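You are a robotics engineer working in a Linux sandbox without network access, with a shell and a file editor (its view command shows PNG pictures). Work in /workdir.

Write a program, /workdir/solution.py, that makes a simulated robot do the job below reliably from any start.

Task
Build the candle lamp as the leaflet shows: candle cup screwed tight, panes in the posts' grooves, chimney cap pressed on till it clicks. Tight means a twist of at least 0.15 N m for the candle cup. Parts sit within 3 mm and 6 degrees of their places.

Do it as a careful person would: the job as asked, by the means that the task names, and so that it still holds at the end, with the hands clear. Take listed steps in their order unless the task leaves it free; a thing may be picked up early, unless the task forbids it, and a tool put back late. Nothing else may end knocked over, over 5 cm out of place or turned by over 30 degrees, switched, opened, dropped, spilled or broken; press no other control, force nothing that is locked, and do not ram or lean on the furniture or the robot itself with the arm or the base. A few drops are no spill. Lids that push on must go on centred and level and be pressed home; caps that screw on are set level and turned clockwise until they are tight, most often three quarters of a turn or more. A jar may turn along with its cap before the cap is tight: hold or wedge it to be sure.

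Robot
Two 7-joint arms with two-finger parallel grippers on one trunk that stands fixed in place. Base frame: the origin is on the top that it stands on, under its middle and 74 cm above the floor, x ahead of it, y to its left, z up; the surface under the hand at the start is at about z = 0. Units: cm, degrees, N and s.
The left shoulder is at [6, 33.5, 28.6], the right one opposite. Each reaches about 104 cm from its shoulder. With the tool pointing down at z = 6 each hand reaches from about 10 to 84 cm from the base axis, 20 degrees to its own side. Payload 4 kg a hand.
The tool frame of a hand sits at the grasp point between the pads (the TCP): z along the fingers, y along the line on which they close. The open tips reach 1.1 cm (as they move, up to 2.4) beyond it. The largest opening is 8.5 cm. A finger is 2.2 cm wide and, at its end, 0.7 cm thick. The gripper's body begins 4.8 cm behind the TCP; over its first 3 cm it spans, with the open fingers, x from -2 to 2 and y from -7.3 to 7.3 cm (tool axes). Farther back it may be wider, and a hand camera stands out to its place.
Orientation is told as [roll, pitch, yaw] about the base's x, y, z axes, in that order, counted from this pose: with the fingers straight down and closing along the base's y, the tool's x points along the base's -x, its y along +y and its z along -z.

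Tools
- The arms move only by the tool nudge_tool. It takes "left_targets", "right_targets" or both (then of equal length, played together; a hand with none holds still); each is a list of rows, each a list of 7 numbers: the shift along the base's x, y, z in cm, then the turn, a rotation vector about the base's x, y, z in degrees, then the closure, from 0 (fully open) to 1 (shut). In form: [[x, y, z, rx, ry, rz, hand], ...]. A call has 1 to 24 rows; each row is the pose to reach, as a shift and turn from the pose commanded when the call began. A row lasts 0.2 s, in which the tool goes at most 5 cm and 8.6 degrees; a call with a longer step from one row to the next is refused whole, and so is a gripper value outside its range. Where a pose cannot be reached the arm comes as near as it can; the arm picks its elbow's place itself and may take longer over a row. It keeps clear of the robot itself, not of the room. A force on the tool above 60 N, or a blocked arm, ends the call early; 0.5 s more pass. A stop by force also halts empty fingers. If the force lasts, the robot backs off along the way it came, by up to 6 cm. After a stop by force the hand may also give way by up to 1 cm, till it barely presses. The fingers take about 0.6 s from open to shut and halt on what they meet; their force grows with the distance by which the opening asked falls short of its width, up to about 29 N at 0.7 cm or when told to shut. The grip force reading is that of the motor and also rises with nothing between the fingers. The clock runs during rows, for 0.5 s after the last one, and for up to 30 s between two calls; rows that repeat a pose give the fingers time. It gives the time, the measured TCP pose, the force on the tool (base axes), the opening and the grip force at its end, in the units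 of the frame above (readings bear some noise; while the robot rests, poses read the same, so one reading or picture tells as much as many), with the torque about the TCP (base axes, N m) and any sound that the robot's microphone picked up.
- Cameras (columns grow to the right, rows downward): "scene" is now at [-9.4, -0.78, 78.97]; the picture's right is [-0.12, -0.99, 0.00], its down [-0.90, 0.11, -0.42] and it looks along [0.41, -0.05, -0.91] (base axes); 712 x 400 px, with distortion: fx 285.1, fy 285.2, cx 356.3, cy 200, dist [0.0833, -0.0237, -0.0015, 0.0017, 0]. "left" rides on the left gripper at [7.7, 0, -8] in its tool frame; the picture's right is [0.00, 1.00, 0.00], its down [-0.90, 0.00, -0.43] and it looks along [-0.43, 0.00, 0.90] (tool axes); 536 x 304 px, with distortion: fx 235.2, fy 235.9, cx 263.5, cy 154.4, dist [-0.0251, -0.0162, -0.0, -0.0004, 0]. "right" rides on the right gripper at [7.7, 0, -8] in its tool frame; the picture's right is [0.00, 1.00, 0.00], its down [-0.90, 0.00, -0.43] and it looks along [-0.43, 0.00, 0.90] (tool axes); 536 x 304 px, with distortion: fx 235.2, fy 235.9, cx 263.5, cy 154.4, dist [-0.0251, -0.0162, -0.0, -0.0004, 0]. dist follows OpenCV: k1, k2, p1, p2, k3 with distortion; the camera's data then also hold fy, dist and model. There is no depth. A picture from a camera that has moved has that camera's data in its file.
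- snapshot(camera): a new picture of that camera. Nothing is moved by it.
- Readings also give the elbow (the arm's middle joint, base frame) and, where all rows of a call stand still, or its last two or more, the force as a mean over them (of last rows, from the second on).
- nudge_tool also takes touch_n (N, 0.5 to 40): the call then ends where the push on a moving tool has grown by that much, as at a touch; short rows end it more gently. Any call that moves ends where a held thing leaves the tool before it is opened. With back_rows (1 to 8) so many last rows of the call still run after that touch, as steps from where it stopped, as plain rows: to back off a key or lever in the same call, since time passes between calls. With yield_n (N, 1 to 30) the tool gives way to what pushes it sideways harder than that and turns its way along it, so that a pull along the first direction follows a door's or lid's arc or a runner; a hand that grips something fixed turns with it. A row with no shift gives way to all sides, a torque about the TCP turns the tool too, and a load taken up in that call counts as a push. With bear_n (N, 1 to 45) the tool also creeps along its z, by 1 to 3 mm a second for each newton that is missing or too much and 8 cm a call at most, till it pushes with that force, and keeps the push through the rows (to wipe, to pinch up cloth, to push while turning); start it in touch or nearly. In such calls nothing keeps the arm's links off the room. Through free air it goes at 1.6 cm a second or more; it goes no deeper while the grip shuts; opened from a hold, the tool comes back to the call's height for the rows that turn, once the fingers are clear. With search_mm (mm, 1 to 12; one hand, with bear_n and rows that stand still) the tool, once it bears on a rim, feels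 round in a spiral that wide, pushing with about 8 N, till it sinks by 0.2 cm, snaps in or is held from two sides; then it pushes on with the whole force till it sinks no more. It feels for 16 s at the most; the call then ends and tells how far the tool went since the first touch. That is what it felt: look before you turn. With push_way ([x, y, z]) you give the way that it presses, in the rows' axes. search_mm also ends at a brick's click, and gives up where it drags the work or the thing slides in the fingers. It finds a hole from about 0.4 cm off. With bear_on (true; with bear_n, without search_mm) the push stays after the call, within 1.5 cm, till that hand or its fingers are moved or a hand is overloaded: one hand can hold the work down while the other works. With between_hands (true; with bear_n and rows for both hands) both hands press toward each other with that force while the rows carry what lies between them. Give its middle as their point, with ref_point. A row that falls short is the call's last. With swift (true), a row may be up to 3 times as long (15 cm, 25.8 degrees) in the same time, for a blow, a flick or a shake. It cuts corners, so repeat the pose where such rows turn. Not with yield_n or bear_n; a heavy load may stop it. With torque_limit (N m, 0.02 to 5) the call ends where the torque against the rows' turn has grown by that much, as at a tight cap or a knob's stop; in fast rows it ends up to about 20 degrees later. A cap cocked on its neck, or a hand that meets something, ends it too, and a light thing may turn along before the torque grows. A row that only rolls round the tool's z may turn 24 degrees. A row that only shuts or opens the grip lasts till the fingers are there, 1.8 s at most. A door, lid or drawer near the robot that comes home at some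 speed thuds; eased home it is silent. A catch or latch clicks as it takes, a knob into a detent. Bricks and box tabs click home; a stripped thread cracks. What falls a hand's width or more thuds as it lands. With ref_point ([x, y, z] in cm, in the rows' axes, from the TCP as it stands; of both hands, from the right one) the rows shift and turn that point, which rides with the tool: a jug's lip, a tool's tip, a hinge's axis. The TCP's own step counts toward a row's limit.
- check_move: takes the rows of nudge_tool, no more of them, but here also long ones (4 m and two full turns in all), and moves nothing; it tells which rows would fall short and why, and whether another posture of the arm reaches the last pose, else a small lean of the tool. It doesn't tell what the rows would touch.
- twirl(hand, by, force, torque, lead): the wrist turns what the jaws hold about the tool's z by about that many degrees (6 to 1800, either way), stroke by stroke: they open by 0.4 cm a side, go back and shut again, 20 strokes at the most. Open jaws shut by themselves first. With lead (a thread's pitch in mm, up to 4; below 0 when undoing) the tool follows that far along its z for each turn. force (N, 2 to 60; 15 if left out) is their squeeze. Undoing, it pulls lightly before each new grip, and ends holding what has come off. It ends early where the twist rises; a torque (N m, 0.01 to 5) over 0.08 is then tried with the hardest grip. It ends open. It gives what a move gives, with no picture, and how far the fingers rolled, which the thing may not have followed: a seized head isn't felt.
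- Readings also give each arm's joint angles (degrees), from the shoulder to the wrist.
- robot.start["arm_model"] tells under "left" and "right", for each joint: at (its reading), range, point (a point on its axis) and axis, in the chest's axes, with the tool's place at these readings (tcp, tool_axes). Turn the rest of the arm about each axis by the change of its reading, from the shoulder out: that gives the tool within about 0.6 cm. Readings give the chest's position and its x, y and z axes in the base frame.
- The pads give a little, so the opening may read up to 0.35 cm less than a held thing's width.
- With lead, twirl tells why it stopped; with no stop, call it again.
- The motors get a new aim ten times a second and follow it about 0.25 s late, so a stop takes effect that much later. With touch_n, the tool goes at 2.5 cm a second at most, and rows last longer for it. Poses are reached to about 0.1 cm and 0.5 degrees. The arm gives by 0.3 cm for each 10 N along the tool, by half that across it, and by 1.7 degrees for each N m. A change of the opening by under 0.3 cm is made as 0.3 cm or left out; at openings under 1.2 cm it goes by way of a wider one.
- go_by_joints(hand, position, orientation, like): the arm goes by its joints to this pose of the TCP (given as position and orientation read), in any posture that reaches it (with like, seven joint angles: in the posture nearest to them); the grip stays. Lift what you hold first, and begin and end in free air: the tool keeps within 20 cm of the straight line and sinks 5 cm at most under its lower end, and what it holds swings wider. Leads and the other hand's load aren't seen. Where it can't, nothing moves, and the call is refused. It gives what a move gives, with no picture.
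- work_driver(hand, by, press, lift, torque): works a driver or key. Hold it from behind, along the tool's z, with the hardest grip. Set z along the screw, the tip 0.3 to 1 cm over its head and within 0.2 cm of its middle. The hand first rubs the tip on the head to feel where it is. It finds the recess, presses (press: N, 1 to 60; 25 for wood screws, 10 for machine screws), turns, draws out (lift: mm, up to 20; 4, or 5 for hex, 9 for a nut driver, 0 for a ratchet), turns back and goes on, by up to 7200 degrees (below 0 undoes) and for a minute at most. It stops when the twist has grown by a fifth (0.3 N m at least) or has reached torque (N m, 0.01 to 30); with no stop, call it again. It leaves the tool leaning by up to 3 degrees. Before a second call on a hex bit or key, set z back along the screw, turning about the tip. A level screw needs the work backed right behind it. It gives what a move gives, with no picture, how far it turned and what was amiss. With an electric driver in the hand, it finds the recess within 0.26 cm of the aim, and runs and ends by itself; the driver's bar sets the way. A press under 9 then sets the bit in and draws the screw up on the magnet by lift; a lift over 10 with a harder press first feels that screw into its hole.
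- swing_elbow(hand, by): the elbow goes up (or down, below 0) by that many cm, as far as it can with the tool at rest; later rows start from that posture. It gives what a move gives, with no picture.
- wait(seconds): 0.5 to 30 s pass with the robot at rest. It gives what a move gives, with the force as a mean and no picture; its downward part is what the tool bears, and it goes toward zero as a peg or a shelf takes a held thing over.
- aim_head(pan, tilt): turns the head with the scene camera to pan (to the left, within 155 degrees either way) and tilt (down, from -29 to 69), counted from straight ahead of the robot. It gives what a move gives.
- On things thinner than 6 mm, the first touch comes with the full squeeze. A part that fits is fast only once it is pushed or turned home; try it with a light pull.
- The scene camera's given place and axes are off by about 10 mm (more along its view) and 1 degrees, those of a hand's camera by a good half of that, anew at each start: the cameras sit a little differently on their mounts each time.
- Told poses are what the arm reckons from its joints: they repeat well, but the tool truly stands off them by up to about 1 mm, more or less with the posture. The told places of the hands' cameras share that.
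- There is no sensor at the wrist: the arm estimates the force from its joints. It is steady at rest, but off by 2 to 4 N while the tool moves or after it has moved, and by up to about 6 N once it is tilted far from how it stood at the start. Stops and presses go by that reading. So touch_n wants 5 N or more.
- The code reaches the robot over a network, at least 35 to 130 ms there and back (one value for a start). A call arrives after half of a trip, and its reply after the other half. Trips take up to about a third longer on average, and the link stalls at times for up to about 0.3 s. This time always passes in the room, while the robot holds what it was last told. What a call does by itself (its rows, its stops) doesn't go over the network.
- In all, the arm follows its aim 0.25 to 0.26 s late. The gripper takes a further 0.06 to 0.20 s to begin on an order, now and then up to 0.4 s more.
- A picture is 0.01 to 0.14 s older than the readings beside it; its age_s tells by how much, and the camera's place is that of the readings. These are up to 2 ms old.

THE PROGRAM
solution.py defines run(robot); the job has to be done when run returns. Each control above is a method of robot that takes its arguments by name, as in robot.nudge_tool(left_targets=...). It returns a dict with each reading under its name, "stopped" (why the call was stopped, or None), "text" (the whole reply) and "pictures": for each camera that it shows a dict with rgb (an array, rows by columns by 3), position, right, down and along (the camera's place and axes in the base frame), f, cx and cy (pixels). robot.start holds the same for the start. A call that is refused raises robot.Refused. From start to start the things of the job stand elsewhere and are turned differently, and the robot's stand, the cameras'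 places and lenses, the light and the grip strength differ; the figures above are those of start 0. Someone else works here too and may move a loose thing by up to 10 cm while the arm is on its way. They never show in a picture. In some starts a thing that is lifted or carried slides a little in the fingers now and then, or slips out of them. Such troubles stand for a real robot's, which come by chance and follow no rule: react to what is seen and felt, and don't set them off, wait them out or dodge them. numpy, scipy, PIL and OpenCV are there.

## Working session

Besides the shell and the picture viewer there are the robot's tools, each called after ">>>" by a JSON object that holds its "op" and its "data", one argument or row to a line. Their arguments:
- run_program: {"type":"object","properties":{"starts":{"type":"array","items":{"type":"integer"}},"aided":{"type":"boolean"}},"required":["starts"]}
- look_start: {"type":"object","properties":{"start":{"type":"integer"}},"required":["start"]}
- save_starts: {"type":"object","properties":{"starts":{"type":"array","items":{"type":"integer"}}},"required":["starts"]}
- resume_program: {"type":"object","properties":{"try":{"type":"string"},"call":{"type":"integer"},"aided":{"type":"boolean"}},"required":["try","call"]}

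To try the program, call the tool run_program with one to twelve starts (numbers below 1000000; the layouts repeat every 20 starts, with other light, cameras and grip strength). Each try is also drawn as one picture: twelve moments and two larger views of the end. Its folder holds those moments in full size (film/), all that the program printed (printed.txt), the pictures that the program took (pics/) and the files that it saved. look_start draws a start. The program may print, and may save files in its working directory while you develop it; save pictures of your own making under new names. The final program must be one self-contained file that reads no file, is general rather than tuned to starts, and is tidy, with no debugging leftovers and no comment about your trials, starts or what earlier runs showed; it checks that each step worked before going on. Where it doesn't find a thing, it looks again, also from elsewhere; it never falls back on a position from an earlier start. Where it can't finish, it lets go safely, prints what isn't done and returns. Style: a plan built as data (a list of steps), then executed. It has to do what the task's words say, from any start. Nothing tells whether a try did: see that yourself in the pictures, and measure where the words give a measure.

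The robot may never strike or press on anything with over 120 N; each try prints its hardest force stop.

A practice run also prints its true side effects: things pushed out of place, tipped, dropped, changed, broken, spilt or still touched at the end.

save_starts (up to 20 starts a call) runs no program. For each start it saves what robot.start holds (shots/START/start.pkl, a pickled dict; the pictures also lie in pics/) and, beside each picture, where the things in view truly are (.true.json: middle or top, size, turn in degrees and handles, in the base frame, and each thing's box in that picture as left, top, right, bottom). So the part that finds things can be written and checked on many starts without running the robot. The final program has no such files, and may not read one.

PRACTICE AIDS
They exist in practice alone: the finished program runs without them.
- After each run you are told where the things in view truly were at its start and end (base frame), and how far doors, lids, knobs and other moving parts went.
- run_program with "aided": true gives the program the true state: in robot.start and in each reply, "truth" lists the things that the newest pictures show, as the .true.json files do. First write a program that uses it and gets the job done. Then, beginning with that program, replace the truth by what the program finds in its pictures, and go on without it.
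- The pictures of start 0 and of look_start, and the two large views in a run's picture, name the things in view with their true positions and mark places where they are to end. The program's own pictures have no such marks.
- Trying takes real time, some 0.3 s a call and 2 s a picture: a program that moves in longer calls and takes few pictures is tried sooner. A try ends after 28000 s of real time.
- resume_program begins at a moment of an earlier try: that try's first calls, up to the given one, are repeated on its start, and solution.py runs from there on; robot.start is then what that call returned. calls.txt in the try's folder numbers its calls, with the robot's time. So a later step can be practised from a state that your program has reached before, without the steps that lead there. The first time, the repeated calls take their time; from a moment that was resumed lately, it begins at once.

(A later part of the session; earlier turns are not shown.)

```bash
cd /workdir && cat src/a_geom.py src/b1_shapes.py src/b2_view.py
```

```text
"""Builds the candle lamp: dish, cup, candle, posts, panes, top frame, roof and chimney cap.

Lengths are in cm and angles in degrees. A pose is a 4 x 4 matrix in the robot's base frame.
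"""
from contextlib import suppress
from dataclasses import dataclass, replace
from functools import cached_property
from itertools import islice

import cv2
import numpy as np
from scipy.optimize import least_squares, linear_sum_assignment
from scipy.spatial.transform import Rotation


class Trouble(Exception):
    """A step did not go as planned."""


class Slipped(Trouble):
    """The held part has left the fingers."""


# ---------------------------------------------------------------- poses

def pose(x=0.0, y=0.0, z=0.0, yaw=0.0, pitch=0.0, roll=0.0):
    """The pose, or array of poses, with this place and these turns about z, y and x."""
    x, y, z, yaw, pitch, roll = np.broadcast_arrays(x, y, z, yaw, pitch, roll)
    angles = np.stack([yaw, pitch, roll], -1).reshape(-1, 3)
    out = np.zeros(x.shape + (4, 4))
    out[..., :3, :3] = Rotation.from_euler('ZYX', angles, degrees=True).as_matrix().reshape(x.shape + (3, 3))
    out[..., :, 3] = np.stack([x, y, z, np.ones(x.shape)], -1)
    return out


def unpose(T):
    """x, y, z, yaw, pitch and roll of a pose."""
    return np.r_[T[:3, 3], Rotation.from_matrix(T[:3, :3]).as_euler('ZYX', degrees=True)]


def shifted(T, dx=0.0, dy=0.0, dz=0.0):
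    return pose(dx, dy, dz) @ T


def carry(T, points):
    """Points given in the frame T (or in each of several), in the frame that T is given in."""
    return points @ np.swapaxes(T[..., :3, :3], -1, -2) + T[..., None, :3, 3]


def wrap(angle, period=360.0):
    return (angle + period / 2) % period - period / 2


def norm(v):
    return np.linalg.norm(v, axis=-1)


def unit(v):
    return v / np.maximum(norm(v), 1e-9)[..., None]


def turn_between(A, B):
    return Rotation.from_matrix(B[:3, :3] @ A[:3, :3].T).as_rotvec(degrees=True)


def tilt_of(T):
    return np.degrees(np.arccos(np.clip(T[2, 2], -1, 1)))


inv = np.linalg.inv
DOWN = np.diag([-1.0, 1.0, -1.0, 1.0])      # the tool's axes with the fingers straight down



# ---------------------------------------------------------------- the parts' shapes

UP = np.array([0.0, 0.0, 1.0])


def ring(width, depth, z, corner=0.0, at=(0.0, 0.0)):
    """The outline of a rectangle with round corners, anticlockwise."""
    count = 1 if corner == 0 else 8 if 2 * corner > width - 1e-6 else 3
    angle = (np.arange(4 * count) + 0.5) * np.pi / 2 / count
    way = np.c_[np.cos(angle), np.sin(angle)]
    xy = np.sign(way) * [width / 2 - corner, depth / 2 - corner] + way * corner / np.cos(np.pi / 4 / count)
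    return np.c_[xy + at, np.full(len(xy), z)]


def circle(diameter, z):
    return ring(diameter, diameter, z, diameter / 2)


class Shape:
    """Convex solids, which hide things, and points on their edges, which are looked for in pictures."""

    def __init__(self, spacing=0.4):
        self.spacing, self.solids, self.corners = spacing, [], []
        self.edges = np.zeros((0, 14))      # point, direction, two face normals, outline only, bright side

    def edge(self, a, b, face, other_face, outline=False, bright=0):
        count = max(1, round(norm(b - a) / self.spacing))
        points = a + (b - a) * (np.arange(count)[:, None] + 0.5) / count
        rest = np.r_[unit(b - a), face, other_face, outline, bright]
        self.edges = np.vstack([self.edges, np.c_[points, np.tile(rest, (count, 1))]])
        return self

    def solid(self, low, high, edges='low high side', bright=0, hollow=False):
        """The solid between two outlines; bright is 1 if its top is brighter than what is next to it."""
        sides = unit(np.cross(np.roll(low, -1, 0) - low, high - low))
        normals = np.vstack([sides, UP, -UP])
        if not hollow:
            self.solids.append(np.c_[normals, (normals * np.vstack([low, high[0], low[0]])).sum(1)])
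        self.corners.append(np.vstack([low, high]))
        for i, side in enumerate(sides):
            after = (i + 1) % len(low)
            if 'low' in edges:
                self.edge(low[i], low[after], side, -UP)
            if 'high' in edges:
                self.edge(high[i], high[after], side, UP, bright=bright)
            if 'side' in edges:
                self.edge(low[i], high[i], side, sides[i - 1], outline=len(low) > 4)
        return self

    def block(self, width, depth, low, high, corner=0.0, at=(0.0, 0.0), **options):
        return self.solid(ring(width, depth, low, corner, at), ring(width, depth, high, corner, at), **options)

    def cylinder(self, diameter, low, high, **options):
        return self.solid(circle(diameter, low), circle(diameter, high), **options)

    @cached_property
    def balls(self):
        """Small balls (x, y, z, radius) spread over the edges."""
        points = np.vstack([self.edges[::5, :3]] + [corners[::1 + len(corners) // 16] for corners in self.corners])
        return np.c_[points, np.full(len(points), 0.1)]

    def hole(self, outline, bright=-1):
        for a, b in zip(outline, np.roll(outline, -1, 0)):
            self.edge(a, b, UP, UP, bright=bright)
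        return self


CORNERS = 4.1 * np.array([(-1, -1), (1, -1), (1, 1), (-1, 1)])      # a post at the n-th is turned by n quarters
RACKED = {'post rack': ('post', pose([-7.5, -2.5, 2.5, 7.5], [-2, 2, -2, 2], 1.3)),
          'pane rack': ('pane', pose([-7.5, -2.5, 2.5, 7.5], 0, 1.2, 90))}


def make_shapes():
    foot = Shape().block(11.4, 11.4, 0, 2.0, 0.5, edges='high', bright=1).cylinder(0.6, 2.0, 3.3, edges='')
    frame = Shape().block(11.4, 11.4, 0, 1.2, 0.5, edges='high', bright=1).hole(ring(5.2, 5.2, 1.2))
    for corner in CORNERS:
        foot.hole(ring(1, 1, 2.0, at=corner))
        frame.hole(ring(1.12, 1.12, 1.2, at=corner))
    post = Shape().block(1.8, 1.8, 1.1, 12.6, bright=1)
    post.block(0.9, 0.9, 0, 1.1, edges='low side').block(1, 1, 12.6, 13.6, edges='high side', bright=1)
    for out in np.eye(3)[:2]:
        for side in (-1, 1):
            lip = 0.9 * out + 0.21 * side * np.cross(UP, out)
            post.edge(lip + 1.1 * UP, lip + 12.6 * UP, out, out, bright=-side)
    ends = Shape(0.8).block(1.8, 1.8, 1.1, 12.6, edges='side')      # a post with the weight on its ends' edges
    ends.spacing = 0.15
    ends.block(1.8, 1.8, 1.1, 12.6, edges='low high').block(1, 1, 12.6, 13.6, edges='high side')
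    roof = Shape().block(12.4, 12.4, 0.8, 1.12, edges='high').cylinder(2.98, 3.7, 6.6, edges='high side')
    roof.solid(ring(12.4, 12.4, 1.12), ring(3.4, 3.4, 3.7), edges='side high')
    cap = Shape().cylinder(3.4, 0, 1.2, edges='low side').cylinder(4.38, 1.2, 1.3, edges='high')
    cap.solid(circle(4.38, 1.3), circle(0.6, 2.15), edges='side')
    dish = Shape().solid(circle(4.35, 0), circle(4.5, 0.9), edges='low high', hollow=True)
    dish.cylinder(4.3, 0, 0.2, edges='').hole(circle(4.14, 0.9), 0).hole(circle(0.72, 0.2)[::2], 0)
    cup = Shape().cylinder(1.6, 0, 1.6, edges='low side').cylinder(2.7, 1.6, 3.0).hole(circle(2.07, 3.0))
    pads = Shape(0.1).hole(carry(pose(1.1, 0, 0.3, pitch=90), ring(3.36, 1.15, 0)), bright=0)
    return {'pads': pads, 'foot': foot, 'frame': frame, 'post': post, 'post ends': ends, 'roof': roof, 'cap': cap,
            'dish': dish, 'cup': cup, 'candle': Shape().cylinder(2.0, 0, 4.52), 'pane': Shape().block(7.1, 0.3, 0, 11.3),
            'post rack': Shape(0.6).block(19, 7.5, 0, 2.4, 0.5, edges='low high'),
            'pane rack': Shape(0.6).block(20, 9, 0, 2.8, 0.5, edges='low high')}


SHAPES = make_shapes()


class Part:
    """A thing with a pose: in the base frame, or in that of the part or arm that carries it."""

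    def __init__(self, kind, local, parent=None, shape=None):
        self.kind, self.shape, self.local, self.parent = kind, SHAPES.get(kind, shape), local, parent
        self.dips = [[], [], [], []]        # of a post: how dark a line each of its faces has shown

    @property
    def at(self):
        return self.local if self.parent is None else self.parent.at @ self.local

    def hand_to(self, parent):
        self.local, self.parent = self.at if parent is None else inv(parent.at) @ self.at, parent

    def rides_on(self, other):
        return self is other or self.parent is other or isinstance(self.parent, Part) and self.parent.rides_on(other)


# ---------------------------------------------------------------- pictures and fitting shapes to them

def finger_shape(opening):
    """Boxes in the tool frame that cover the fingers as the hand's camera sees them."""
    y, tip, hand = opening / 2, tip_length(opening), Shape()
    for s in (-1, 1):
        hand.solid(ring(2.4, 1.5, tip - 3.9, at=(0, s * (y + 0.7))), ring(2.4, 0.9, tip + 0.1, at=(0, s * (y + 0.4))), '')
        hand.solid(ring(4.0, 8.0, -7.5, at=(0, s * 4.2)), ring(3.2, 3.0, tip - 3.6, at=(0, s * (y + 1.4))), '')
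    return hand


def tones_of(colours, table):
    """Brightness, redness and yellowness against the table's colour; shade is warmer than full light."""
    ratio = np.log((colours.clip(0) + 6) / (table + 6))
    mix = np.array([[1 / 3, 1, 0], [1 / 3, -1, 1], [1 / 3, 0, -1]]) + np.array([0, 0.06, 0.11]) / 3
    return (ratio @ mix).astype(np.float32)


class View:
    """A picture with its camera; mount is the part that stands for the error of the camera's told pose."""

    def __init__(self, picture, mount, hand=None):
        self.rgb, self.mount = picture['rgb'], mount
        self.hand = hand                        # the tool's pose and the opening, for a hand's camera
        self.lens = np.array([picture['f'], picture.get('fy', picture['f'])]), np.array([picture['cx'], picture['cy']])
        self.bend = np.array(picture.get('dist', np.zeros(5)), float)
        self.told = np.eye(4)
        axes = np.array([picture['right'], picture['down'], picture['along']], float).T
        self.told[:3, :3], self.told[:3, 3] = Rotation.from_matrix(axes).as_matrix(), picture['position']
        self.fingers = [] if hand is None else [Part('fingers', hand[0], shape=finger_shape(hand[1]))]

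    @property
    def at(self):
        return self.told @ self.mount.local

    def pixels(self, points, frame=np.eye(4)):
        """Where points given in that frame show; those behind or far beside the camera fall outside."""
        q = carry(inv(self.at) @ frame, points)
        xy = np.clip(q[..., :2] / np.maximum(q[..., 2:], 1e-3), -1.7, 1.7)
        x, y = xy[..., 0], xy[..., 1]
        k1, k2, p1, p2, k3 = self.bend
        r = np.minimum(x * x + y * y, 3.0)
        scale = 1 + r * (k1 + r * (k2 + r * k3))
        bent = np.stack([x * scale + 2 * p1 * x * y + p2 * (r + 2 * x * x),
                         y * scale + 2 * p2 * x * y + p1 * (r + 2 * y * y)], -1)
        return bent * self.lens[0] + self.lens[1]

    def inside(self, uv, margin=2):
        return ((uv > margin) & (uv < np.array(self.rgb.shape[1::-1]) - 1 - margin)).all(-1)

    def colours(self, uv, image=None):
        image = self.rgb.astype(np.float32) if image is None else image
        grid = uv.reshape(-1, uv.shape[-2], 2).astype(np.float32)
        out = cv2.remap(image, grid, None, cv2.INTER_CUBIC, borderMode=cv2.BORDER_REPLICATE)
        return out.reshape(uv.shape[:-1] + image.shape[2:])

    def sees(self, points, things):
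        """Which of the points are in the picture and not hidden by the fingers or the things."""
        seen = self.inside(self.pixels(points))
        for thing in things + self.fingers:
            index = np.flatnonzero(seen)
            back = inv(thing.at)
            start, eye = carry(back, points[index]), (back @ self.at)[:3, 3]
            for planes in thing.shape.solids if len(index) else ():
                depth = planes[:, 3] - 0.03 - start @ planes[:, :3].T
                rate = (eye - start) @ planes[:, :3].T
                share = depth / np.where(np.abs(rate) < 1e-9, 1e-9, rate)
                enter = np.where(rate < 0, share, 0).max(1)
                leave = np.where(rate >= 0, share, 1).min(1)
                seen[index[enter < leave]] = False
        return seen

    def covered_by(self, things):
        """The pixels in which these things or the fingers show."""
        mask = np.zeros(self.rgb.shape[:2], np.uint8)
        for thing in things + self.fingers:
            for corners in thing.shape.corners:
                if thing in self.fingers or carry(inv(self.at) @ thing.at, corners)[:, 2].min() > 1:
                    cv2.fillConvexPoly(mask, cv2.convexHull(np.rint(self.pixels(corners, thing.at)).astype(np.int32)), 1)
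        return mask > 0

    def from_above(self, image, z, hidden):
        """The image laid on the map at this height, and the cells that it shows."""
        uv = self.pixels(np.stack([MAP_X, MAP_Y, np.full(MAP_X.shape, z)], -1))
        return self.colours(uv, image), self.inside(uv) & (self.colours(uv, hidden.astype(np.float32)) < 0.1)

    @cached_property
    def tones(self):
        return tones_of(cv2.GaussianBlur(self.rgb.astype(np.float32), (0, 0), 0.7), self.mount.table)

    def visible_edges(self, part, things):
        edges, frame = part.shape.edges, part.at
        sight = unit((inv(frame) @ self.at)[:3, 3] - edges[:, :3])
        front, other = (edges[:, 6:9] * sight).sum(1) > 0, (edges[:, 9:12] * sight).sum(1) > 0
        keep = np.where(edges[:, 12] > 0, front != other, front | other)
        edges = edges[keep & (np.abs((edges[:, 3:6] * sight).sum(1)) < 0.985)]
        return edges[self.sees(carry(frame, edges[:, :3]), things)]

    def steps_near(self, edges, frame, reach):
        """For each edge point: its pixel, its normal, and the offsets and strengths of colour steps along that."""
        uv = self.pixels(edges[:, :3], frame)
        along = unit(self.pixels(edges[:, :3] + 0.01 * edges[:, 3:6], frame) - uv)
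        normal = np.c_[along[:, 1], -along[:, 0]]
        offsets = np.arange(-np.ceil(reach) - 2, np.ceil(reach) + 2.1, 0.5)
        line = uv[:, None] + offsets[:, None] * normal[:, None]
        strip = self.colours(np.stack([line + k * along[:, None] for k in (-1, 0, 1)])).mean(0)
        change = (strip[:, 3:] + strip[:, 2:-1] - strip[:, 1:-2] - strip[:, :-3]) / 2
        size = norm(change)
        left, middle, right = size[:, :-2], size[:, 1:-1], size[:, 2:]
        where = offsets[2:-3] + 0.25 + 0.25 * (left - right) / np.minimum(left - 2 * middle + right, -1e-6)
        contrast = middle / (norm(strip[:, 2:-3] + strip[:, 3:-2]) / 2 + 40)
        wrong_way = change[:, 1:-1].sum(-1) * edges[:, 13:] < 0
        strength = np.clip((contrast - 0.02) / 0.1, 0, 1) * (middle >= left) * (middle > right)
        strength = strength * np.where(wrong_way, 0.1, 1) * self.inside(line[:, 2:-3], 1)
        best = np.argsort(-strength * (1 + contrast), 1)[:, :3 + int(reach) // 2]
        return uv, normal, np.take_along_axis(where, best, 1), np.take_along_axis(strength, best, 1)


def agreement(moves, offsets, strengths, blur):
    """How well each colour step agrees with its edge point, once that has moved so far along its normal."""
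    return strengths * np.exp(-0.5 * ((offsets - moves[..., None]) / blur) ** 2)


def fit(views, things, free, search=True, parts=None):
    """Moves the free parts until their edges lie on those in the views, and gives the share that then does.

    free maps a part to how unsure its pose is: along its own x, y and z, and in yaw, pitch and roll.
    """
    parts = parts or [thing for thing in things if any(thing.rides_on(moved) for moved in free)]
    first = {part: part.local for part in free}
    axes = [(part, k, doubt[k]) for part, doubt in free.items() for k in range(6) if doubt[k]]
    random = np.random.default_rng(0)

    def put(x):
        change = {part: np.zeros(6) for part in free}
        for (part, k, doubt), value in zip(axes, x):
            change[part][k] = doubt * value
        for part in free:
            part.local = first[part] @ pose(*change[part])

    x, share = np.zeros(len(axes)), 0.0
    for spread in (1.0, 0.3, 0, 0) if search else (0, 0):
        groups = [(view, part, view.visible_edges(part, things)) for view in views for part in parts]
        groups += [(view, Part('pads', view.hand[0]), SHAPES['pads'].edges)
                   for view in views if view.mount in free and view.hand[1] < 0.05]
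        groups = [group for group in groups if len(group[2])]
        if not groups:
            return 0.0
        spots = []
        for nudge in np.vstack([0.01 * np.eye(len(x)), 0 * x]):
            put(x + nudge)
            spots.append(np.vstack([view.pixels(edges[:, :3], part.at) for view, part, edges in groups]))
        rates = (np.array(spots[:-1]) - spots[-1]) / 0.01
        reach = float(np.clip(2.2 * spread * np.percentile(np.sqrt((rates ** 2).sum((0, 2)) / 2), 80), 3, 24))
        found = [view.steps_near(edges, part.at, reach) for view, part, edges in groups]
        _, normals, offsets, strengths = (np.concatenate(column) for column in zip(*found))
        J = (rates * normals).sum(-1).T
        weight = min(1.0, 60 / len(J))
        tries = np.zeros((1, len(x)))
        if spread:
            tries = random.normal(size=(1200, len(x))) * spread * random.uniform(0.2, 1.3, (1200, 1))
            some = slice(None, None, 1 + len(J) // 250)
            merit = agreement(tries @ J[some].T, offsets[some], strengths[some], max(1.2, reach / 8)).max(-1).mean(-1)
            tries = np.vstack([tries[np.argsort(-merit)[:10]], 0 * x])
        for blur in (1.5, 1.2, 0.9, 0.7, 0.6, 0.6):
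            match = agreement(tries @ J.T, offsets, strengths, blur)
            match = weight * match / (match.sum(-1, keepdims=True) + 0.1) / 0.35 ** 2
            stiffness = np.einsum('tn,ni,nj->tij', match.sum(-1), J, J) + np.eye(len(x))
            tries = np.linalg.solve(stiffness, ((match * offsets).sum(-1) @ J - x)[..., None])[..., 0]
        shares = agreement(tries @ J.T, offsets, strengths, 0.7).max(-1).mean(-1)
        best = (shares - 0.004 * ((x + tries) ** 2).sum(1)).argmax()
        x, share = x + tries[best], shares[best]
        put(x)
    return float(share)


def fit_from(starts, view, things, part, doubt, lead=0.03, enough=1.0, parts=None):
    """Fits one part from each of these changes of its pose, and keeps the best outcome; the first has a lead."""
    first, best = part.local, (-1.0, None)
    for number, start in enumerate(starts):
        if best[0] < enough:
            part.local = first @ start
            share = fit([view], things, {part: doubt}, parts=parts) - lead * (number > 0)
            best = max(best, (share, part.local), key=lambda outcome: outcome[0])
    share, part.local = best
    return share
```

```bash
cd /workdir && cat src/c_arm.py src/d_space.py src/f_bench.py
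```

```text
# ---------------------------------------------------------------- the arms

SHOULDER = {'left': np.array([6.0, 33.5, 28.6]), 'right': np.array([6.0, -33.5, 28.6])}
UPPER_ARM, FOREARM, HAND = 42.08, 31.43, 30.95
FULL_OPENING = 8.5
CAMERA = np.array([[6.3, 0.0, -10.0]])       # the middle of a hand's camera and its bracket, in the tool frame


def posture(side, T, swivel=8.0):
    """Joint angles, elbow and wrist for tool poses, with the elbow up and swung a little outward."""
    mirror = np.array([1.0, -1.0 if side == 'left' else 1.0, 1.0])
    R = T[..., :3, :3] * mirror[:, None] * mirror
    reach = T[..., :3, 3] * mirror - HAND * R[..., 2] - SHOULDER['right']
    span = norm(reach)[..., None]
    q4 = np.degrees(np.arccos(np.clip((span[..., 0] ** 2 - UPPER_ARM ** 2 - FOREARM ** 2)
                                      / (2 * UPPER_ARM * FOREARM), -1, 1)))
    ahead = reach / span
    up = unit([0, 0, 1.0] - ahead[..., 2:] * ahead)
    along = np.minimum((span ** 2 + UPPER_ARM ** 2 - FOREARM ** 2) / (2 * span), UPPER_ARM)
    swing = np.cos(np.radians(swivel)) * up + np.sin(np.radians(swivel)) * np.cross(ahead, up)
    elbow = along * ahead + np.sqrt(UPPER_ARM ** 2 - along ** 2) * swing
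    q1 = np.degrees(np.arctan2(elbow[..., 1], elbow[..., 0]))
    q2 = np.degrees(np.arccos(np.clip(elbow[..., 2] / UPPER_ARM, -1, 1)))
    backward = np.abs(wrap(q1 - np.degrees(np.arctan2(reach[..., 1], reach[..., 0])))) > 100
    q1, q2 = np.where(backward, wrap(q1 + 180), q1), np.where(backward, -q2, q2)
    upper = pose(yaw=q1, pitch=q2)[..., :3, :3]
    fore = np.einsum('...ij,...i->...j', upper, reach - elbow)
    q3 = -np.degrees(np.arctan2(fore[..., 1], fore[..., 0]))
    W = np.swapaxes(upper @ pose(yaw=-q3, pitch=q4)[..., :3, :3], -1, -2) @ R * [-1, -1, 1]
    q5 = -np.degrees(np.arctan2(W[..., 1, 2], W[..., 0, 2]))
    q6 = np.degrees(np.arccos(np.clip(W[..., 2, 2], -1, 1)))
    q7 = -np.degrees(np.arctan2(W[..., 2, 1], -W[..., 2, 0]))
    return (np.stack([q1, q2, q3, q4, q5, q6, q7], -1),
            (elbow + SHOULDER['right']) * mirror, (reach + SHOULDER['right']) * mirror)


def links(T, elbow, wrist):
    """Points along the forearm and the hand."""
    share = np.linspace(0, 1, 5)[:, None]
    elbow, wrist, tcp = elbow[..., None, :], wrist[..., None, :], T[..., None, :3, 3]
    return np.concatenate([elbow + share * (wrist - elbow), wrist + share[1:] * (tcp - wrist)], -2)


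def slack_of(side, T):
    """How much the arm keeps of a comfortable distance from its joints' ends and the other arm's shoulder.

    1 is all of it, below 0 none.
    """
    q, elbow, wrist = posture(side, T)
    low, low_ease = np.array([[-165, -115, -165, 14, -125, 12, -166], [20, 15, 20, 16, 40, 20, 25]])
    high, high_ease = np.array([[165, 115, 165, 143.5, 125, 114, 166], [20, 15, 20, 5, 40, 10, 25]])
    apart = np.concatenate([links(T, elbow, wrist), carry(T, CAMERA)], -2) - SHOULDER[side] * [1, -1, 1]
    apart[..., 2] = np.minimum(apart[..., 2] + 6, 0)
    joints = np.minimum((q - low) / low_ease, (high - q) / high_ease).min(-1)
    return np.minimum(np.minimum(joints, (norm(apart).min(-1) - 13) / 3), 1.0)


def tip_length(opening):
    """How far the finger tips stand beyond the TCP."""
    return -3.27 + np.sqrt(5.712 ** 2 - (opening / 2 - 0.49) ** 2)


def between(A, B, step=4.8, turn=8.3, yaw_laps=0):
    """Poses from A (left out) to B in even steps; yaw_laps adds whole turns about the vertical."""
    a, b = unpose(A @ DOWN), unpose(B @ DOWN)
    change = np.r_[b[:3] - a[:3], wrap(b[3:] - a[3:]) + [360 * yaw_laps, 0, 0]]
    count = max(1, int(np.ceil(max(norm(change[:3]) / step, norm(change[3:]) / turn) - 1e-6)))
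    return list(pose(*(a + np.arange(1, count + 1)[:, None] / count * change).T) @ DOWN)


class Arm:
    """One arm: its readings, the pose last commanded, and what it holds."""

    def __init__(self, robot, side):
        self.robot, self.side = robot, side
        self.mount = Part('mount', np.eye(4))   # how its camera's true pose differs from the told one
        self.held = None                        # the part in the fingers
        self.pinch = None                       # where in the tool frame they took hold of it
        self.failures = []                      # tool poses that it has not reached or that did not work
        self.sounds = []
        self.read(robot.start)
        self.aim = self.at.copy()
        self.opening = self.width

    def read(self, reply):
        roll, pitch, yaw = reply[self.side + '_orientation']
        self.at = pose(*reply[self.side + '_position'], yaw, pitch, roll) @ DOWN
        self.width = reply[self.side + '_grip_width']
        self.force = np.array(reply[self.side + '_contact_force'], float)
        self.twist = reply[self.side + '_wrist_torque'][2]
        self.joints = np.array(reply[self.side + '_joint angles'], float)
        self.elbow = np.array(reply[self.side + '_elbow'], float)
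        if reply.get('heard'):
            self.sounds.append(str(reply['heard']))

    def play(self, poses, **options):
        """Runs through the poses, one a row. Gives None, or 'touch', 'short' or 'stop' if it ended early."""
        poses = [T for A, B in zip([self.aim, *poses], poses) for T in between(A, B, 4.95, 8.5)]
        closure = float(np.clip(1 - self.opening / FULL_OPENING, 0, 1))
        while poses:
            rows, turned, last = [], 0.0, self.aim
            for T in poses[:24]:
                turned += norm(turn_between(last, T))
                if turned > 175:
                    break
                rows.append([*map(float, np.r_[T[:3, 3] - self.aim[:3, 3], turn_between(self.aim, T)]), closure])
                last = T
            reply = self.robot.nudge_tool(**{self.side + '_targets': rows}, **options)
            self.read(reply)
            if reply['stopped'] and "on the row's line" in reply['stopped']:
                way = last[:3, 3] - self.aim[:3, 3]
                got = (self.at[:3, 3] - self.aim[:3, 3]) @ way / max(way @ way, 1e-9)
                self.aim = shifted(self.aim, *(got * way))
                if norm((self.at - self.aim)[:3, 3]) > 0.25:        # the hand has given way
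                    self.aim = self.at.copy()
                return 'touch'
            if reply['stopped'] or any('out of reach' in key for key in reply):
                self.aim = self.at.copy()
                if self.held and 'left the tool' in (reply['stopped'] or ''):
                    raise Slipped('the %s slipped out' % self.held.kind)
                return 'stop' if reply['stopped'] else 'short'
            self.aim, poses = last, poses[len(rows):]
        return None

    def move(self, T, step=4.8, settle=0, **options):
        return self.play(between(self.aim, T, step) + [T] * settle, **options)

    def rise(self, dz, step=4.8, **options):
        return self.move(shifted(self.aim, dz=dz), step, **options)

    def grip(self, opening):
        self.opening = opening
        return self.play([self.aim])

    def true_up(self):
        """In free air: makes up for any gap between the pose commanded and the one that the arm rests in."""
        goal = self.aim
        for rested in (False, True):
            if norm((self.at - goal)[:3, 3]) > 0.2 or norm(turn_between(self.at, goal)) > 0.8:
                print('   true up', rested, (self.at - goal)[:3, 3], turn_between(self.at, goal)) #DEV
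                self.aim = self.at.copy() if rested else goal
                self.move(goal)

    def raise_elbow(self):
        """Turning the hand swings the elbow aside; this puts it back up."""
        sunk = posture(self.side, self.aim)[1][2] - self.elbow[2]
        if sunk > 2.5:
            self.read(self.robot.swing_elbow(hand=self.side, by=float(sunk)))

    def look(self):
        picture = self.robot.snapshot(camera=self.side)['pictures'][self.side]
        return View(picture, self.mount, (self.at, self.width))

    def jump(self, T):
        """Goes by the joints, which also gives the arm its usual posture."""
        x, y, z, yaw, pitch, roll = map(float, unpose(T @ DOWN))
        try:
            reply = self.robot.go_by_joints(hand=self.side, position=[x, y, z], orientation=[roll, pitch, yaw],
                                            like=[float(q) for q in posture(self.side, T)[0]])
        except self.robot.Refused:
            return False
        self.read(reply)
        arrived = not reply['stopped'] and norm(self.at[:3, 3] - T[:3, 3]) < 0.4
        self.aim = T.copy() if arrived else self.at.copy()
        return arrived


# ---------------------------------------------------------------- free space and travel

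CELL = 0.5
TALLEST = 26.5      # the height of the leaflets
MAP_X, MAP_Y = np.meshgrid(np.arange(-25, 75, CELL), np.arange(-100, 100, CELL), indexing='ij')


def body_heights():
    """The robot's own mast and arm columns as a height map."""
    heights = np.zeros(MAP_X.shape)
    heights[np.hypot(MAP_X - 1, MAP_Y) < 6.5] = 12
    heights[(MAP_X < 9) & (MAP_X > -12) & (np.abs(MAP_Y) < 3.5)] = 14
    pole = (MAP_X < 4) & (MAP_X > -12) & (np.abs(MAP_Y) < 2.5)
    heights[pole] = 14 + 5 * (4 - MAP_X[pole])
    for shoulder in SHOULDER.values():
        heights[np.hypot(MAP_X - shoulder[0], MAP_Y - shoulder[1]) < 5.2] = 36
    return heights


def heights_of(things):
    heights = np.zeros(MAP_X.shape)
    for thing in things:
        for corners in thing.shape.corners:
            points = carry(thing.at, corners)
            cells = np.rint((points[:, 1::-1] - [MAP_Y[0, 0], MAP_X[0, 0]]) / CELL * 16).astype(np.int32)
            outline = cv2.fillConvexPoly(np.zeros(MAP_X.shape, np.uint8), cv2.convexHull(cells), 1, shift=4)
            heights = np.maximum(heights, outline * points[:, 2].max())
    return heights


def hand_balls(opening):
    """Balls (x, y, z, radius) in the tool frame that cover fingers, gripper, camera and wrist."""
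    y, tip = opening / 2, tip_length(opening)
    pivot = np.array([0, 5.2 + 0.08 * opening, -6.6 - 0.2 * opening, 1.6])
    knuckle = np.array([0, y + 2.1, tip - 5.5, 1.4])
    half = [(x, y + 0.35, tip - 0.4, 0.4) for x in (-0.7, 0, 0.7)]
    half += [(x, y + 0.68, tip - back, 0.7) for x in (-0.45, 0.45) for back in (1.3, 2.4, 3.6)]
    half += [knuckle, (knuckle + pivot) / 2, pivot, (0, 1.6, -6.8, 2), (0, 2.2, -8.5, 2.1),
             (7.9, 1.2, -9.9, 1.9), (6.2, 2.5, -15.2, 2)]
    middle = [(-4.3, 0, -9.6, 1.9), (5.3, 0, -11.5, 1), (0, 0, -12, 4.2), (0, 0, -16, 4), (0, 0, -20, 4),
              (0, 0, -25, 4.6), (0, 0, -31, 5)]
    return np.vstack([half, np.array(half) * [1, -1, 1, 1], middle])


class Space:
    """Distances to what stands on the table, from a map of its heights."""

    def __init__(self, heights):
        heights = np.ceil(np.minimum(heights, 60) * 2) / 2
        heights = np.where(heights > 22, np.ceil(heights / 3) * 3, heights)
        self.levels = np.unique(heights[heights > 0])
        self.gaps = np.stack([cv2.distanceTransform((heights < level).astype(np.uint8), cv2.DIST_L2, 5)
                              for level in self.levels], -1) * CELL - CELL / 2

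    def clearance(self, T, balls, table=True):
        """The smallest gap between the balls, riding with each tool pose, and the table or anything on it."""
        points = carry(T, balls[:, :3])
        i = np.clip(np.rint((points[..., 0] - MAP_X[0, 0]) / CELL).astype(int), 0, MAP_X.shape[0] - 1)
        j = np.clip(np.rint((points[..., 1] - MAP_Y[0, 0]) / CELL).astype(int), 0, MAP_X.shape[1] - 1)
        beside, above = self.gaps[i, j], (points[..., 2:] - self.levels).astype(np.float32)
        gap = np.where(beside > 0, np.hypot(beside, np.maximum(above, 0)), np.maximum(above, -1)).min(-1)
        gap = np.where(table | (balls[:, 3] > 1), np.minimum(gap, points[..., 2]), gap)
        return (gap - balls[:, 3]).min(-1)


def routes(start, goal, height, side):
    """Ways from start to goal that rise to this height, cross over and come down.

    At the end of its reach the arm cannot rise far, so there some of the ways slant toward its shoulder.
    """
    inward = [SHOULDER[side][:2] - T[:2, 3] for T in (start, goal)]
    for slant in (0, 0.5) if max(map(norm, inward)) > 62 else (0,):
        up, over = (shifted(T, *(unit(way) * slant * rise * (norm(way) > 62)), rise) if rise > 0.5 else T
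                    for T, way in zip((start, goal), inward) for rise in [height - T[2, 3]])
        first = [] if up is start else between(start, up) + [up]
        last = [] if over is goal else [over] + between(over, goal)
        chord = (over - up)[:2, 3]
        across = unit(np.array([-chord[1], chord[0]]))
        for laps in (0, -1, 1):
            for bulge in (0, 7, -7, 15, -15) if norm(chord) > 4 else (0,):
                middle = np.array(between(up, over, 4.8 / (1 + 3.2 * abs(bulge) / max(norm(chord), 1)), yaw_laps=laps))
                share = np.arange(1, len(middle) + 1) / len(middle)
                middle[:, :2, 3] += bulge * np.sin(np.pi * share)[:, None] * across
                yield np.array(first + list(middle) + last), len(first), len(first) + len(middle)


def balls_of(arm, slide=0.0):
    """Balls in the tool frame that cover the hand and what it holds, once that has slid down by so much."""
    balls = hand_balls(max(arm.opening, arm.width))
    if arm.held:
        load, where = arm.held.shape.balls, inv(arm.at) @ shifted(arm.held.at, dz=-slide)
        balls = np.vstack([balls, np.c_[carry(where, load[:, :3]), load[:, 3]]])
    return balls


def best_route(arm, goal, space):
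    """The shortest of the ways that keep clear of everything and within the joints' limits, and its slack."""
    best, balls, sagging = (np.inf, None), balls_of(arm), balls_of(arm, 1.5)
    ends = min(space.clearance(np.array([arm.aim, goal]), balls).min(), 2.0)
    lowest = min(arm.aim[2, 3], goal[2, 3])
    for height in np.arange(lowest, max(arm.aim[2, 3], goal[2, 3], 42) + 1, 3.0):
        for path, begin, end in routes(arm.aim, goal, height, arm.side):
            if len(path) * 0.02 > best[0]:
                continue
            rolls = np.r_[arm.joints[6], posture(arm.side, path)[0][:, 6]]
            slack = slack_of(arm.side, path).min() - (np.abs(np.diff(rolls)).max() > 120) * 5
            lacks = np.r_[0.0, 2.5 - space.clearance(path[begin:end - 1], sagging),
                          ends - 0.1 - space.clearance(np.r_[path[:begin], path[end - 1:]], balls)]
            cost = lacks.max() + 3 * max(0.0, -slack) + len(path) * 0.02
            if cost < best[0]:
                best = (cost, path, slack)
    return best[1:]


def make_room(other, arm, path, space):
    """Moves the other arm to its own side if this path comes near it."""
    busy = links(path[::2], *posture(arm.side, path[::2])[1:]).reshape(-1, 3)

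    def distance(T):
        return norm(links(T, *posture(other.side, T)[1:])[..., None, :] - busy).min((-1, -2))

    if distance(other.aim) > 22:
        return
    outward = 1 if other.side == 'left' else -1
    bearing = outward * np.arange(10, 131, 15.0)
    x, y, _ = SHOULDER[other.side]
    spots = pose(x + 30 * np.cos(np.radians(bearing)), y + 30 * np.sin(np.radians(bearing)), 38, bearing + 180) @ DOWN
    merit = np.minimum(distance(spots), 30) - 0.02 * np.abs(bearing)
    if merit.max() > distance(other.aim) + 2:
        travel(other, spots[merit.argmax()], space)


def travel(arm, goal, space, other=None):
    """Takes the tool, and what it holds, to the goal through free air."""
    path, slack = best_route(arm, goal, space)
    if other is not None:
        make_room(other, arm, path, space)
    start, ended = arm.aim, 'short'
    if slack > -0.3:
        ended = arm.play([*path, goal])
    if ended is None:
        arm.raise_elbow()
        return arm.true_up()
    if ended == 'short':
        height = 27 - min(0.0, (carry(arm.aim, balls_of(arm)[:, :3])[:, 2] - arm.aim[2, 3]).min())
        arm.rise(max(0.0, height - arm.aim[2, 3]))
        for above in (height, height - 4, height - 8):
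            if arm.at[2, 3] > height - 6 and arm.jump(shifted(goal, dz=max(0.0, above - goal[2, 3]))):
                if arm.move(goal, settle=1) is None:
                    return
    arm.failures += [start, goal]
    raise Trouble('the %s arm does not get through' % arm.side)


# ---------------------------------------------------------------- what is known of the table

SURVEY_HEIGHT = 31.5
ROSETTE = [(0, 0, -110), (0, 0, 0), (0, 0, 110)]        # ahead, to the arm's own side, roll of the hand
AROUND = [(-11, 13, 100), (-8, 30, 0), (12, 24, -100), (14, 4, -20)]
FARTHER = [(18, 14, 110), (-20, 2, 0), (-22, 20, -90), (4, 36, 90), (20, 30, 0), (0, 14, -110)]


class Bench:
    """The arms, the parts as last seen, and the heights of everything else."""

    def __init__(self, robot):
        self.robot = robot
        self.arms = [Arm(robot, side) for side in SHOULDER]
        self.things = []
        self.just_found = None              # a part that has only now been found again
        self.doubted = None                 # a part that is to be seated once more
        self.wound = 0.0                    # how far the cup has been turned on its stud
        self.clutter = np.full(MAP_X.shape, TALLEST)
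        self.middle = np.array([29.0, 0.0])

    def all_of(self, kind):
        return [thing for thing in self.things if thing.kind == kind]

    @property
    def foot(self):
        return self.all_of('foot')[0]

    def clicked(self):
        return any(word in sound for arm in self.arms for sound in arm.sounds for word in ('snap', 'click'))

    def space(self, without=()):
        standing = [thing for thing in self.things
                    if thing not in without and not any(thing.rides_on(arm) for arm in self.arms)]
        return Space(np.max([self.clutter, body_heights(), heights_of(standing)], 0))

    def go(self, arm, goal):
        travel(arm, goal, self.space(), next(other for other in self.arms if other is not arm))

    def tour(self, arm, middle, spots):
        """Pictures from high above, taken at these spots around a point."""
        outward, shoulder, views = 1 if arm.side == 'left' else -1, SHOULDER[arm.side][:2], []
        for ahead, aside, roll in spots:
            way = middle + [ahead, outward * aside] - shoulder
            if norm(way) < 72 or (ahead, aside) == (0, 0):
                x, y = shoulder + unit(way) * np.clip(norm(way), 20, 58)
                bearing = np.degrees(np.arctan2(way[1], way[0]))
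                arm.opening = arm.opening if arm.held else 0.0
                self.go(arm, pose(min(x, 50), y, SURVEY_HEIGHT, bearing + 180 + outward * roll) @ DOWN)
                views.append(arm.look())
        return views

    def region(self):
        return (MAP_X > -2) & (MAP_X < 60) & (np.abs(MAP_Y - self.middle[1]) < 48)

    def find_kit(self):
        """Takes the foot, as the head sees it, for the middle of the kit; failing that, the point between the hands."""
        view = View(self.robot.start['pictures']['scene'], Part('mount', np.eye(4)))
        measure_table([view])
        feet = find([view], 'foot', [], (MAP_X > 0) & (MAP_X < 56), 1.0)
        self.middle[1] = feet[0].at[1, 3] if feet else np.mean([arm.at[1, 3] for arm in self.arms])

    def survey(self):
        """Finds every part, how the cameras sit, and what else is in the way."""
        self.find_kit()
        views = []
        for spots in (ROSETTE + AROUND, FARTHER):
            for arm in self.arms:
                views += self.tour(arm, self.middle, spots)
            self.take_stock(views)
            missing = [kind for kind in LOOKS if not self.all_of(kind)]
            if not missing:
                self.clutter = clutter_heights(views, self.things)
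                return
        raise Trouble('cannot find the ' + ', '.join(missing))

    def take_stock(self, views):
        measure_table(views)
        things = []
        for kind in ('foot', 'frame'):
            things += [Part(kind, where) for where, _ in candidates(views, kind, things, self.region(), 1)]
        calibrate(views, things)
        cameras = {arm.mount: [0.6] * 6 for arm in self.arms}
        fit(views, things, cameras | {plate: on_table(plate.kind, 0.3) for plate in things}, search=False)
        things = []
        for kind in LOOKS:
            things += find(views, kind, things, self.region())
        self.things = things
        for part in self.all_of('post'):
            turn_post(views, things, part)
            fit(views, things, {part: [0.05, 0.05, 0, 1, 0, 0]}, search=False)
        firm = [thing for thing in things if thing.kind in ('foot', 'frame', 'post rack')]
        fit(views, things, cameras | {thing: on_table(thing.kind, 0.3) for thing in firm}, search=False)
        for part in self.all_of('pane'):
            fit(views, things, {part: [0.06, 0.05, 0, 0.5, 0, 1.5]}, search=False)

    def find_again(self, part):
        """Looks for a part that is not where it was: around its old place first, then all over the kit."""
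        print('  looking again for',part.kind) #DEV
        group = [thing for thing in self.things if thing.rides_on(part)]
        others = [thing for thing in self.things if thing not in group]
        old = part.at[:2, 3]
        nearer = sorted(self.arms, key=lambda arm: abs(norm(old - SHOULDER[arm.side][:2]) - 40) + 100 * bool(arm.held))
        views = []
        for arm, middle, spots in [(nearer[0], old, ROSETTE)] + [(arm, self.middle, ROSETTE + AROUND)
                                                                 for arm in nearer if not arm.held]:
            views += self.tour(arm, middle, spots)
            if relocate(views, part, others, group, self.region()):
                self.just_found = part
                return
        raise Trouble('cannot find the %s again' % part.kind)
```

```bash
cd /workdir && cat dev/rec.py dev/lib.py dev/hq.py dev/tr.py dev/q16.py dev/rep.py dev/ed.py; ls dev; ls runs | tail -30
```

```text
# ---- development only
import pickle, time, sys
np.set_printoptions(precision=2, suppress=True, linewidth=220)
class Recorder:
    def __init__(s, robot):
        s._r = robot; s.start = robot.start; s.Refused = robot.Refused; s.log = []; s.last = dict(robot.start); s.tag = ''; s.truth = robot.start.get('truth')
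        s.log.append(dict(kind='start', reply=s._pack(robot.start)))
    def _pack(s, rep):
        rep = dict(rep)
        if rep.get('pictures'):
            rep['pictures'] = {k: dict(v, rgb=cv2.imencode('.png', v['rgb'])[1]) for k, v in rep['pictures'].items()}
        rep.pop('text', None); rep.pop('arm_model', None)
        return rep
    def __getattr__(s, name):
        f = getattr(s._r, name)
        def call(**kw):
            rep = f(**kw)
            if name != 'snapshot' and name != 'check_move': s.last = rep
            if rep.get('truth'): s.truth = rep['truth']
            s.log.append(dict(kind=name, args=kw, reply=s._pack(rep), tag=s.tag, t=s.last.get('t')))
            for k in rep:
                if 'out of reach' in k: print('   [short]', len(s.log) - 1, k[:5], rep[k])
            if rep.get('stopped') and "row's line" not in rep['stopped']: print('   [stop]', len(s.log) - 1, rep['stopped'])
            if rep.get('heard'): print('   [heard]', len(s.log) - 1, rep['heard'])
            if name == 'go_by_joints': print('   [jump]', len(s.log) - 1, kw['hand'], np.array(kw['position']))
            return rep
        return call
    def save(s): pickle.dump(s.log, open('log.pkl', 'wb'))
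_OUT = open('out.txt', 'w'); _print = print
def print(*a, **k): _print(*a, **k, file=_OUT, flush=True)
_fit = fit; FITS = []
def fit(views, things, free, search=True, parts=None):
    def state(): return [(t.kind, t.at.copy()) for t in things]
    before = state(); share = _fit(views, things, free, search, parts)
    if len(views) == 1 and REC and views[0].hand is not None and REC[0].tag:
        moved = [i for i, t in enumerate(things) if (t in parts if parts else any(t.rides_on(m) for m in free))]
        n = max(i for i, e in enumerate(REC[0].log) if e['kind'] == 'snapshot')
        FITS.append(dict(call=n, tag=REC[0].tag, free=[p.kind for p in free], moved=moved, before=before, after=state(), mount=views[0].mount.local.copy(), table=views[0].mount.table, share=share))
    return share
REC = []
_init = Recorder.__init__
def _init2(s, robot): _init(s, robot); REC.append(s)
Recorder.__init__ = _init2
def _save(s): pickle.dump(s.log, open('log.pkl', 'wb')); pickle.dump(FITS, open('fits.pkl', 'wb'))
Recorder.save = _save
import sys,time; sys.path.insert(0,'/workdir/dev')
from data import *
import glob as _g
for _f in sorted(_g.glob('/workdir/src/*.py')): exec(compile(open(_f).read(),_f,'exec'))
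np.set_printoptions(precision=2,suppress=True,linewidth=220)
def tool_of(st,side):
    r,p,y=st[side+'_orientation']; return pose(*st[side+'_position'],y,p,r)@DOWN
def mkviews(L):
    M={k:Part('mount',np.eye(4)) for k in ('left','right','scene')}; V=[]
    for p in pics(L):
        c=p['cam']; v=View(p['pic'],M[c],None if c=='scene' else (tool_of(p['state'],c),p['state'][c+'_grip_width'])); v.cam=c; v.i=p['i']; v.truth=p['truth']; v.tag=p['tag']; V.append(v)
    return V,M
NAMES={'lamp foot':'foot','drip dish':'dish','lamp candle':'candle','grooved post':'post','amber pane':'pane','lamp top frame':'frame','lamp roof':'roof','candle cup':'cup','chimney cap':'cap'}
def truth_of(V):
    T=[]
    for v in V:
        for t in v.truth or []:
            if t['name'] in NAMES and not any(u['name']==t['name'] and norm(np.array(u['centre'])-t['centre'])<.5 for u in T): T.append(t)
    return T
def true_parts(T):
    return [Part(NAMES[t['name']],pose(t['centre'][0],t['centre'][1],t['foot_top_z'][0],t['yaw'])) for t in T]
def draw(v,parts,things=None,scale=3,pad=12,box=None,gamma=.75):
    things=things or parts
    U=[v.pixels(v.visible_edges(p,things)[:,:3],p.at) for p in parts]; uv=np.vstack(U)
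    if box is None:
        if not len(uv): return np.zeros((10,10,3),np.uint8)
        lo=np.maximum(uv.min(0)-pad,0).astype(int); hi=(uv.max(0)+pad).astype(int)
    else: lo,hi=np.array(box[:2]),np.array(box[2:])
    im=cv2.resize(np.ascontiguousarray(v.rgb[lo[1]:hi[1],lo[0]:hi[0]]),None,fx=scale,fy=scale,interpolation=cv2.INTER_CUBIC)
    im=(255*(im/255.)**gamma).astype(np.uint8)
    for p in uv: cv2.circle(im,tuple(((p-lo+.5)*scale*16-8).astype(int)),13,(0,255,255),-1,cv2.LINE_AA,4)
    return im
"""collect all pictures with a held post, with the grip as taken"""
from sh import *
out=[]
for d in sorted(sum((glob.glob(f'/workdir/runs/{r}_start*') for r in sys.argv[1:]),[])):
    run=d.split('/')[-1]
    try: L=load(run); F=fits_of(run)
    except Exception: continue
    V={v.i:v for v in mkviews(L)[0]}; rel=None; n=0
    for call in sorted({f['call'] for f in F if f['tag'].startswith('post')}):
        G=[f for f in F if f['call']==call]; v=V[call]
        if abs(v.hand[1]-1.8)>.15: rel=None; continue
        P=scene(G[0],v,'before')
        if rel is None:
            k=min((i for i,p in enumerate(P) if p.kind=='post'),key=lambda i:norm((P[i].at@pose(z=10.8))[:3,3]-v.hand[0][:3,3])); rel=inv(v.hand[0])@P[k].at; n=0
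        n+=1
        if n>4 or G[0]['free']==['level']: continue
        mid=(v.hand[0]@rel@pose(z=6.85))[:3,3]; t=[t for t in v.truth or [] if NAMES.get(t['name'])=='post']; t=min(t,key=lambda t:norm(mid-t['centre'])) if t else None
        if t is None or norm(mid-t['centre'])>4: continue
        side=v.cam; j=call+1; K=[]; cur=None
        while j<len(L) and L[j]['kind']!='snapshot' and abs(L[j]['reply'][side+'_grip_width']-v.hand[1])<.3:
            a=L[j]['args']
            if a.get('touch_n') in (6,7,9): cur=tool_of(L[j]['reply'],side)
            elif cur is not None and a.get(side+'_targets') and a[side+'_targets'][-1][2]>.3: K.append(cur); cur=None
            j+=1
        if cur is not None: K.append(cur)
        if not any(f['free']==['foot'] for f in G): K=[]
        out.append(dict(pokes=K,run=run,call=call,view=dict(rgb=v.rgb,hand=v.hand,lens=v.lens,bend=v.bend,told=v.told),state=G[-1]['after'],k=k,rel=rel,mount=G[0]['mount'],table=G[0]['table'],truth=t,n=n))
pickle.dump(out,open('/tmp/posts.pkl','wb')); print(len(out))
"""tr.py run a b [kinds]: truth of lamp parts in the foot's frame at each picture"""
from lib import *
run=sys.argv[1]; a,b=map(int,sys.argv[2:4]); kinds=sys.argv[4:] or ['post','pane']
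L=load(run); V=mkviews(L)[0]; ims=[]; lab=[]
for v in V:
    if a<=v.i<=b:
        f=[t for t in v.truth if t['name']=='lamp foot']
        if not f: continue
        f=f[0]; F=inv(pose(*f['centre'][:2],0,f['yaw'])); o=f"{v.i} {v.tag[:6]} w{v.hand[1]:.1f} foot {f['centre'][:2]} {f['yaw']} t{f['tilt']}:"
        for t in v.truth:
            if NAMES.get(t['name']) in kinds:
                c=(F@np.r_[t['centre'],1])[:3]
                if abs(c[:2]).max()<8: o+=' %s(%.1f %.1f %.1f y%d t%d)'%(NAMES[t['name']][:2],*c,wrap(t['yaw']-f['yaw']),t['tilt'])
        print(o); ims.append(cv2.resize(np.ascontiguousarray(v.rgb[0:304,140:400]),None,fx=1.5,fy=1.5,interpolation=cv2.INTER_CUBIC)); lab.append(v.i)
mont(ims[:12],4,labels=lab)
"""offline planner over all layouts incl. routes:  q16.py [layouts] """
from q1 import *
import io,contextlib,os,glob
def run_of(l):
    return sorted(d.split('/')[-1] for d in glob.glob('/workdir/runs/02[2-9]_start*')+glob.glob('/workdir/runs/017_start*') if int(d.split('start')[1])%20==l and d.split('/')[-1][:3] not in('023','025'))[-1]
def bench_of(l):
    L=load(run_of(l)); st=dict(L[0]['reply']); b=Bench(FakeRobot(st)); f=f'/tmp/lay{l}.pkl'
    if not os.path.exists(f):
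        with contextlib.redirect_stdout(io.StringIO()):
            st['pictures']={k:unpack(p) for k,p in st['pictures'].items()}; b.find_kit(); V,M=mkviews(L); H=[v for v in V if v.cam!='scene' and v.i>0 and not v.tag]
            for v in H: v.mount=b.arms[v.cam=='right'].mount
            b.take_stock(H); b.clutter=clutter_heights(H,b.things)
        ix={id(t):i for i,t in enumerate(b.things)}
        pickle.dump(dict(things=[(t.kind,t.local,ix.get(id(t.parent))) for t in b.things],clutter=b.clutter),open(f,'wb'))
    d=pickle.load(open(f,'rb')); b.things=[Part(k,l) for k,l,_ in d['things']]
    for t,(_,_,p) in zip(b.things,d['things']): t.parent=None if p is None else b.things[p]
    b.clutter=d['clutter']; return b
def setarm(a,T): a.aim=a.at=T; a.joints=posture(a.side,T)[0]
NOTE=[]
def travel(arm, goal, space, other=None):
    arm.width=arm.opening; path, slack = best_route(arm, goal, space); gap=space.clearance(path,balls_of(arm)).min()
    if other is not None: make_room(other, arm, path, space)
    if slack<-.05: NOTE.append(f'[slack{slack:.1f}]')
    if gap<0.1: NOTE.append(f'[gap{gap:.1f}]')
    setarm(arm,goal)
def simulate(b):
    o=''
    for i,st in enumerate(PLAN):
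        if st.action is place:
            part,c=allot(b,PLAN[i:]); base=b.all_of(st.base)[0]; a=c.arm; how=HANDLING[part.kind]
            o+=f" {st.kind[:2]}:{a.side[0]}{unpose(c.grasp@DOWN)[4]:+.0f}/{c.cost:.1f}".replace('+0/','/').replace('-0/','/')
            a.opening=how.width+how.room; b.go(a,part.at@c.grasp@BACK); setarm(a,part.at@c.grasp); part.hand_to(a); a.held=part; a.opening=how.width
            setarm(a,shifted(a.at,dz=3)); seat=base.at@st.seat@c.turn; b.go(a,peek_pose(how,seat,seat@c.grasp)); setarm(a,seat@c.grasp@BACK); a.held=None
            part.parent,part.local=base,st.seat@c.turn
        elif st.kind=='cup':
            a,S=choose_stroke(b,part); o+=f' scr:{a.side[0]}{len(S)}/{tilt_of(S[0]@DOWN):.0f}'; a.opening=3.8; b.go(a,part.at@S[0]@BACK); setarm(a,part.at@S[8 if len(S)>8 else -1]@BACK)
        else: a,T=choose_press(b,part); o+=f' pr:{a.side[0]}{unpose(T@DOWN)[4]:+.0f}'; a.opening=0; b.go(a,part.at@T@BACK)
        o+=''.join(NOTE); NOTE.clear()
    return o
import lib; lib.travel=travel
if __name__=='__main__':
  for l in map(int,sys.argv[1:]):
    t=time.time(); print(f'{l:2d}',simulate(bench_of(l)),f'{time.time()-t:.0f}s',flush=True)
"""rep.py NNN : compact report of a batch"""
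import sys,glob,re
for d in sorted(glob.glob(f'/workdir/runs/{sys.argv[1]}_start*'),key=lambda d:int(d.split('start')[1])):
    T=open(d+'/out.txt').read().split('\n'); o=d.split('start')[1]+':'; cur=None
    for l in T:
        if l and not l.startswith(' '):
            w=l.split()
            if l.startswith(('Stopped','The lamp')): o+=' => '+l.split('Not done')[0]
            else:
                k=next((x for x in w if x in('dish','candle','post','pane','frame','roof','cap','screw','press')),w[0]); k='cup' if 'candle cup' in l else 'cap' if 'chimney' in l else k
                o+=' '+k[:4]+('L' if ' left ' in l else 'R')
        elif 'retry:' in l: o+='{'+l.split('retry: ')[1][4:]+'}'
        elif 'poke' in l: o+='.'
        elif 'push' in l: o+='p'
        elif 'left the tool' in l: o+='[DROP]'
        elif '[stop]' in l and 'torque' not in l: o+='[STOP]'
        elif '[short]' in l: o+='[short]'
        elif '[jump]' in l: o+='j'
        elif 'looking again' in l: o+='[MOVED '+l.split('for ')[1]+']'
        elif '[heard]' in l: o+='<'+l.split(None,2)[2][:12]+'>'
    print(o)
def sub(p,a,b):
    p='/workdir/src/'+p; s=open(p).read(); assert s.count(a)==1,(p,a,s.count(a)); open(p,'w').write(s.replace(a,b))
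def cut(p,a,b,new):
    p='/workdir/src/'+p; s=open(p).read(); i=s.index(a); j=s.index(b,i) if b else len(s); open(p,'w').write(s[:i]+new+s[j:])
al.py
al2.py
al3.py
arm2.py
base.py
cal.pkl
calls.py
data.py
ed.py
ex1.py
ex2.py
ex3.py
ex4.py
g1.py
g2.py
g3.py
g4.py
g5.py
hb.py
he.py
he2.py
he3.py
he4.py
he5.py
he6.py
hlp.py
hp.py
hq.py
hr.py
hs.py
ht.py
hu.py
hv.py
hz.py
kin.py
lay.py
lib.py
ln.py
mont.py
p1.py
p10.py
p11.py
p12.py
p2.py
p3.py
p4.py
p5.py
p6.py
p7.py
p8.py
p9.py
pk.py
pn.py
q1.py
q10.py
q11.py
q12.py
q13.py
q14.py
q15.py
q16.py
q17.py
q2.py
q3.py
q4.py
q5.py
q6.py
q7.py
q8.py
q9.py
rec.py
rep.py
s1.py
sh.py
st.py
t1.py
t2.py
t3.py
t4.py
t5.py
t6.py
t7.py
tr.py
u1.py
u2.py
u3.py
u4.py
views1.pkl
vis0.py
029_start29
029_start30
029_start31
029_start35
029_start38
029_start39
030_start29
030_start30
030_start38
030_start41
030_start42
030_start44
030_start45
030_start46
030_start48
030_start52
030_start53
030_start57
031_start60
031_start63
031_start67
031_start69
031_start70
031_start71
031_start74
031_start75
031_start76
031_start77
031_start78
031_start79
```

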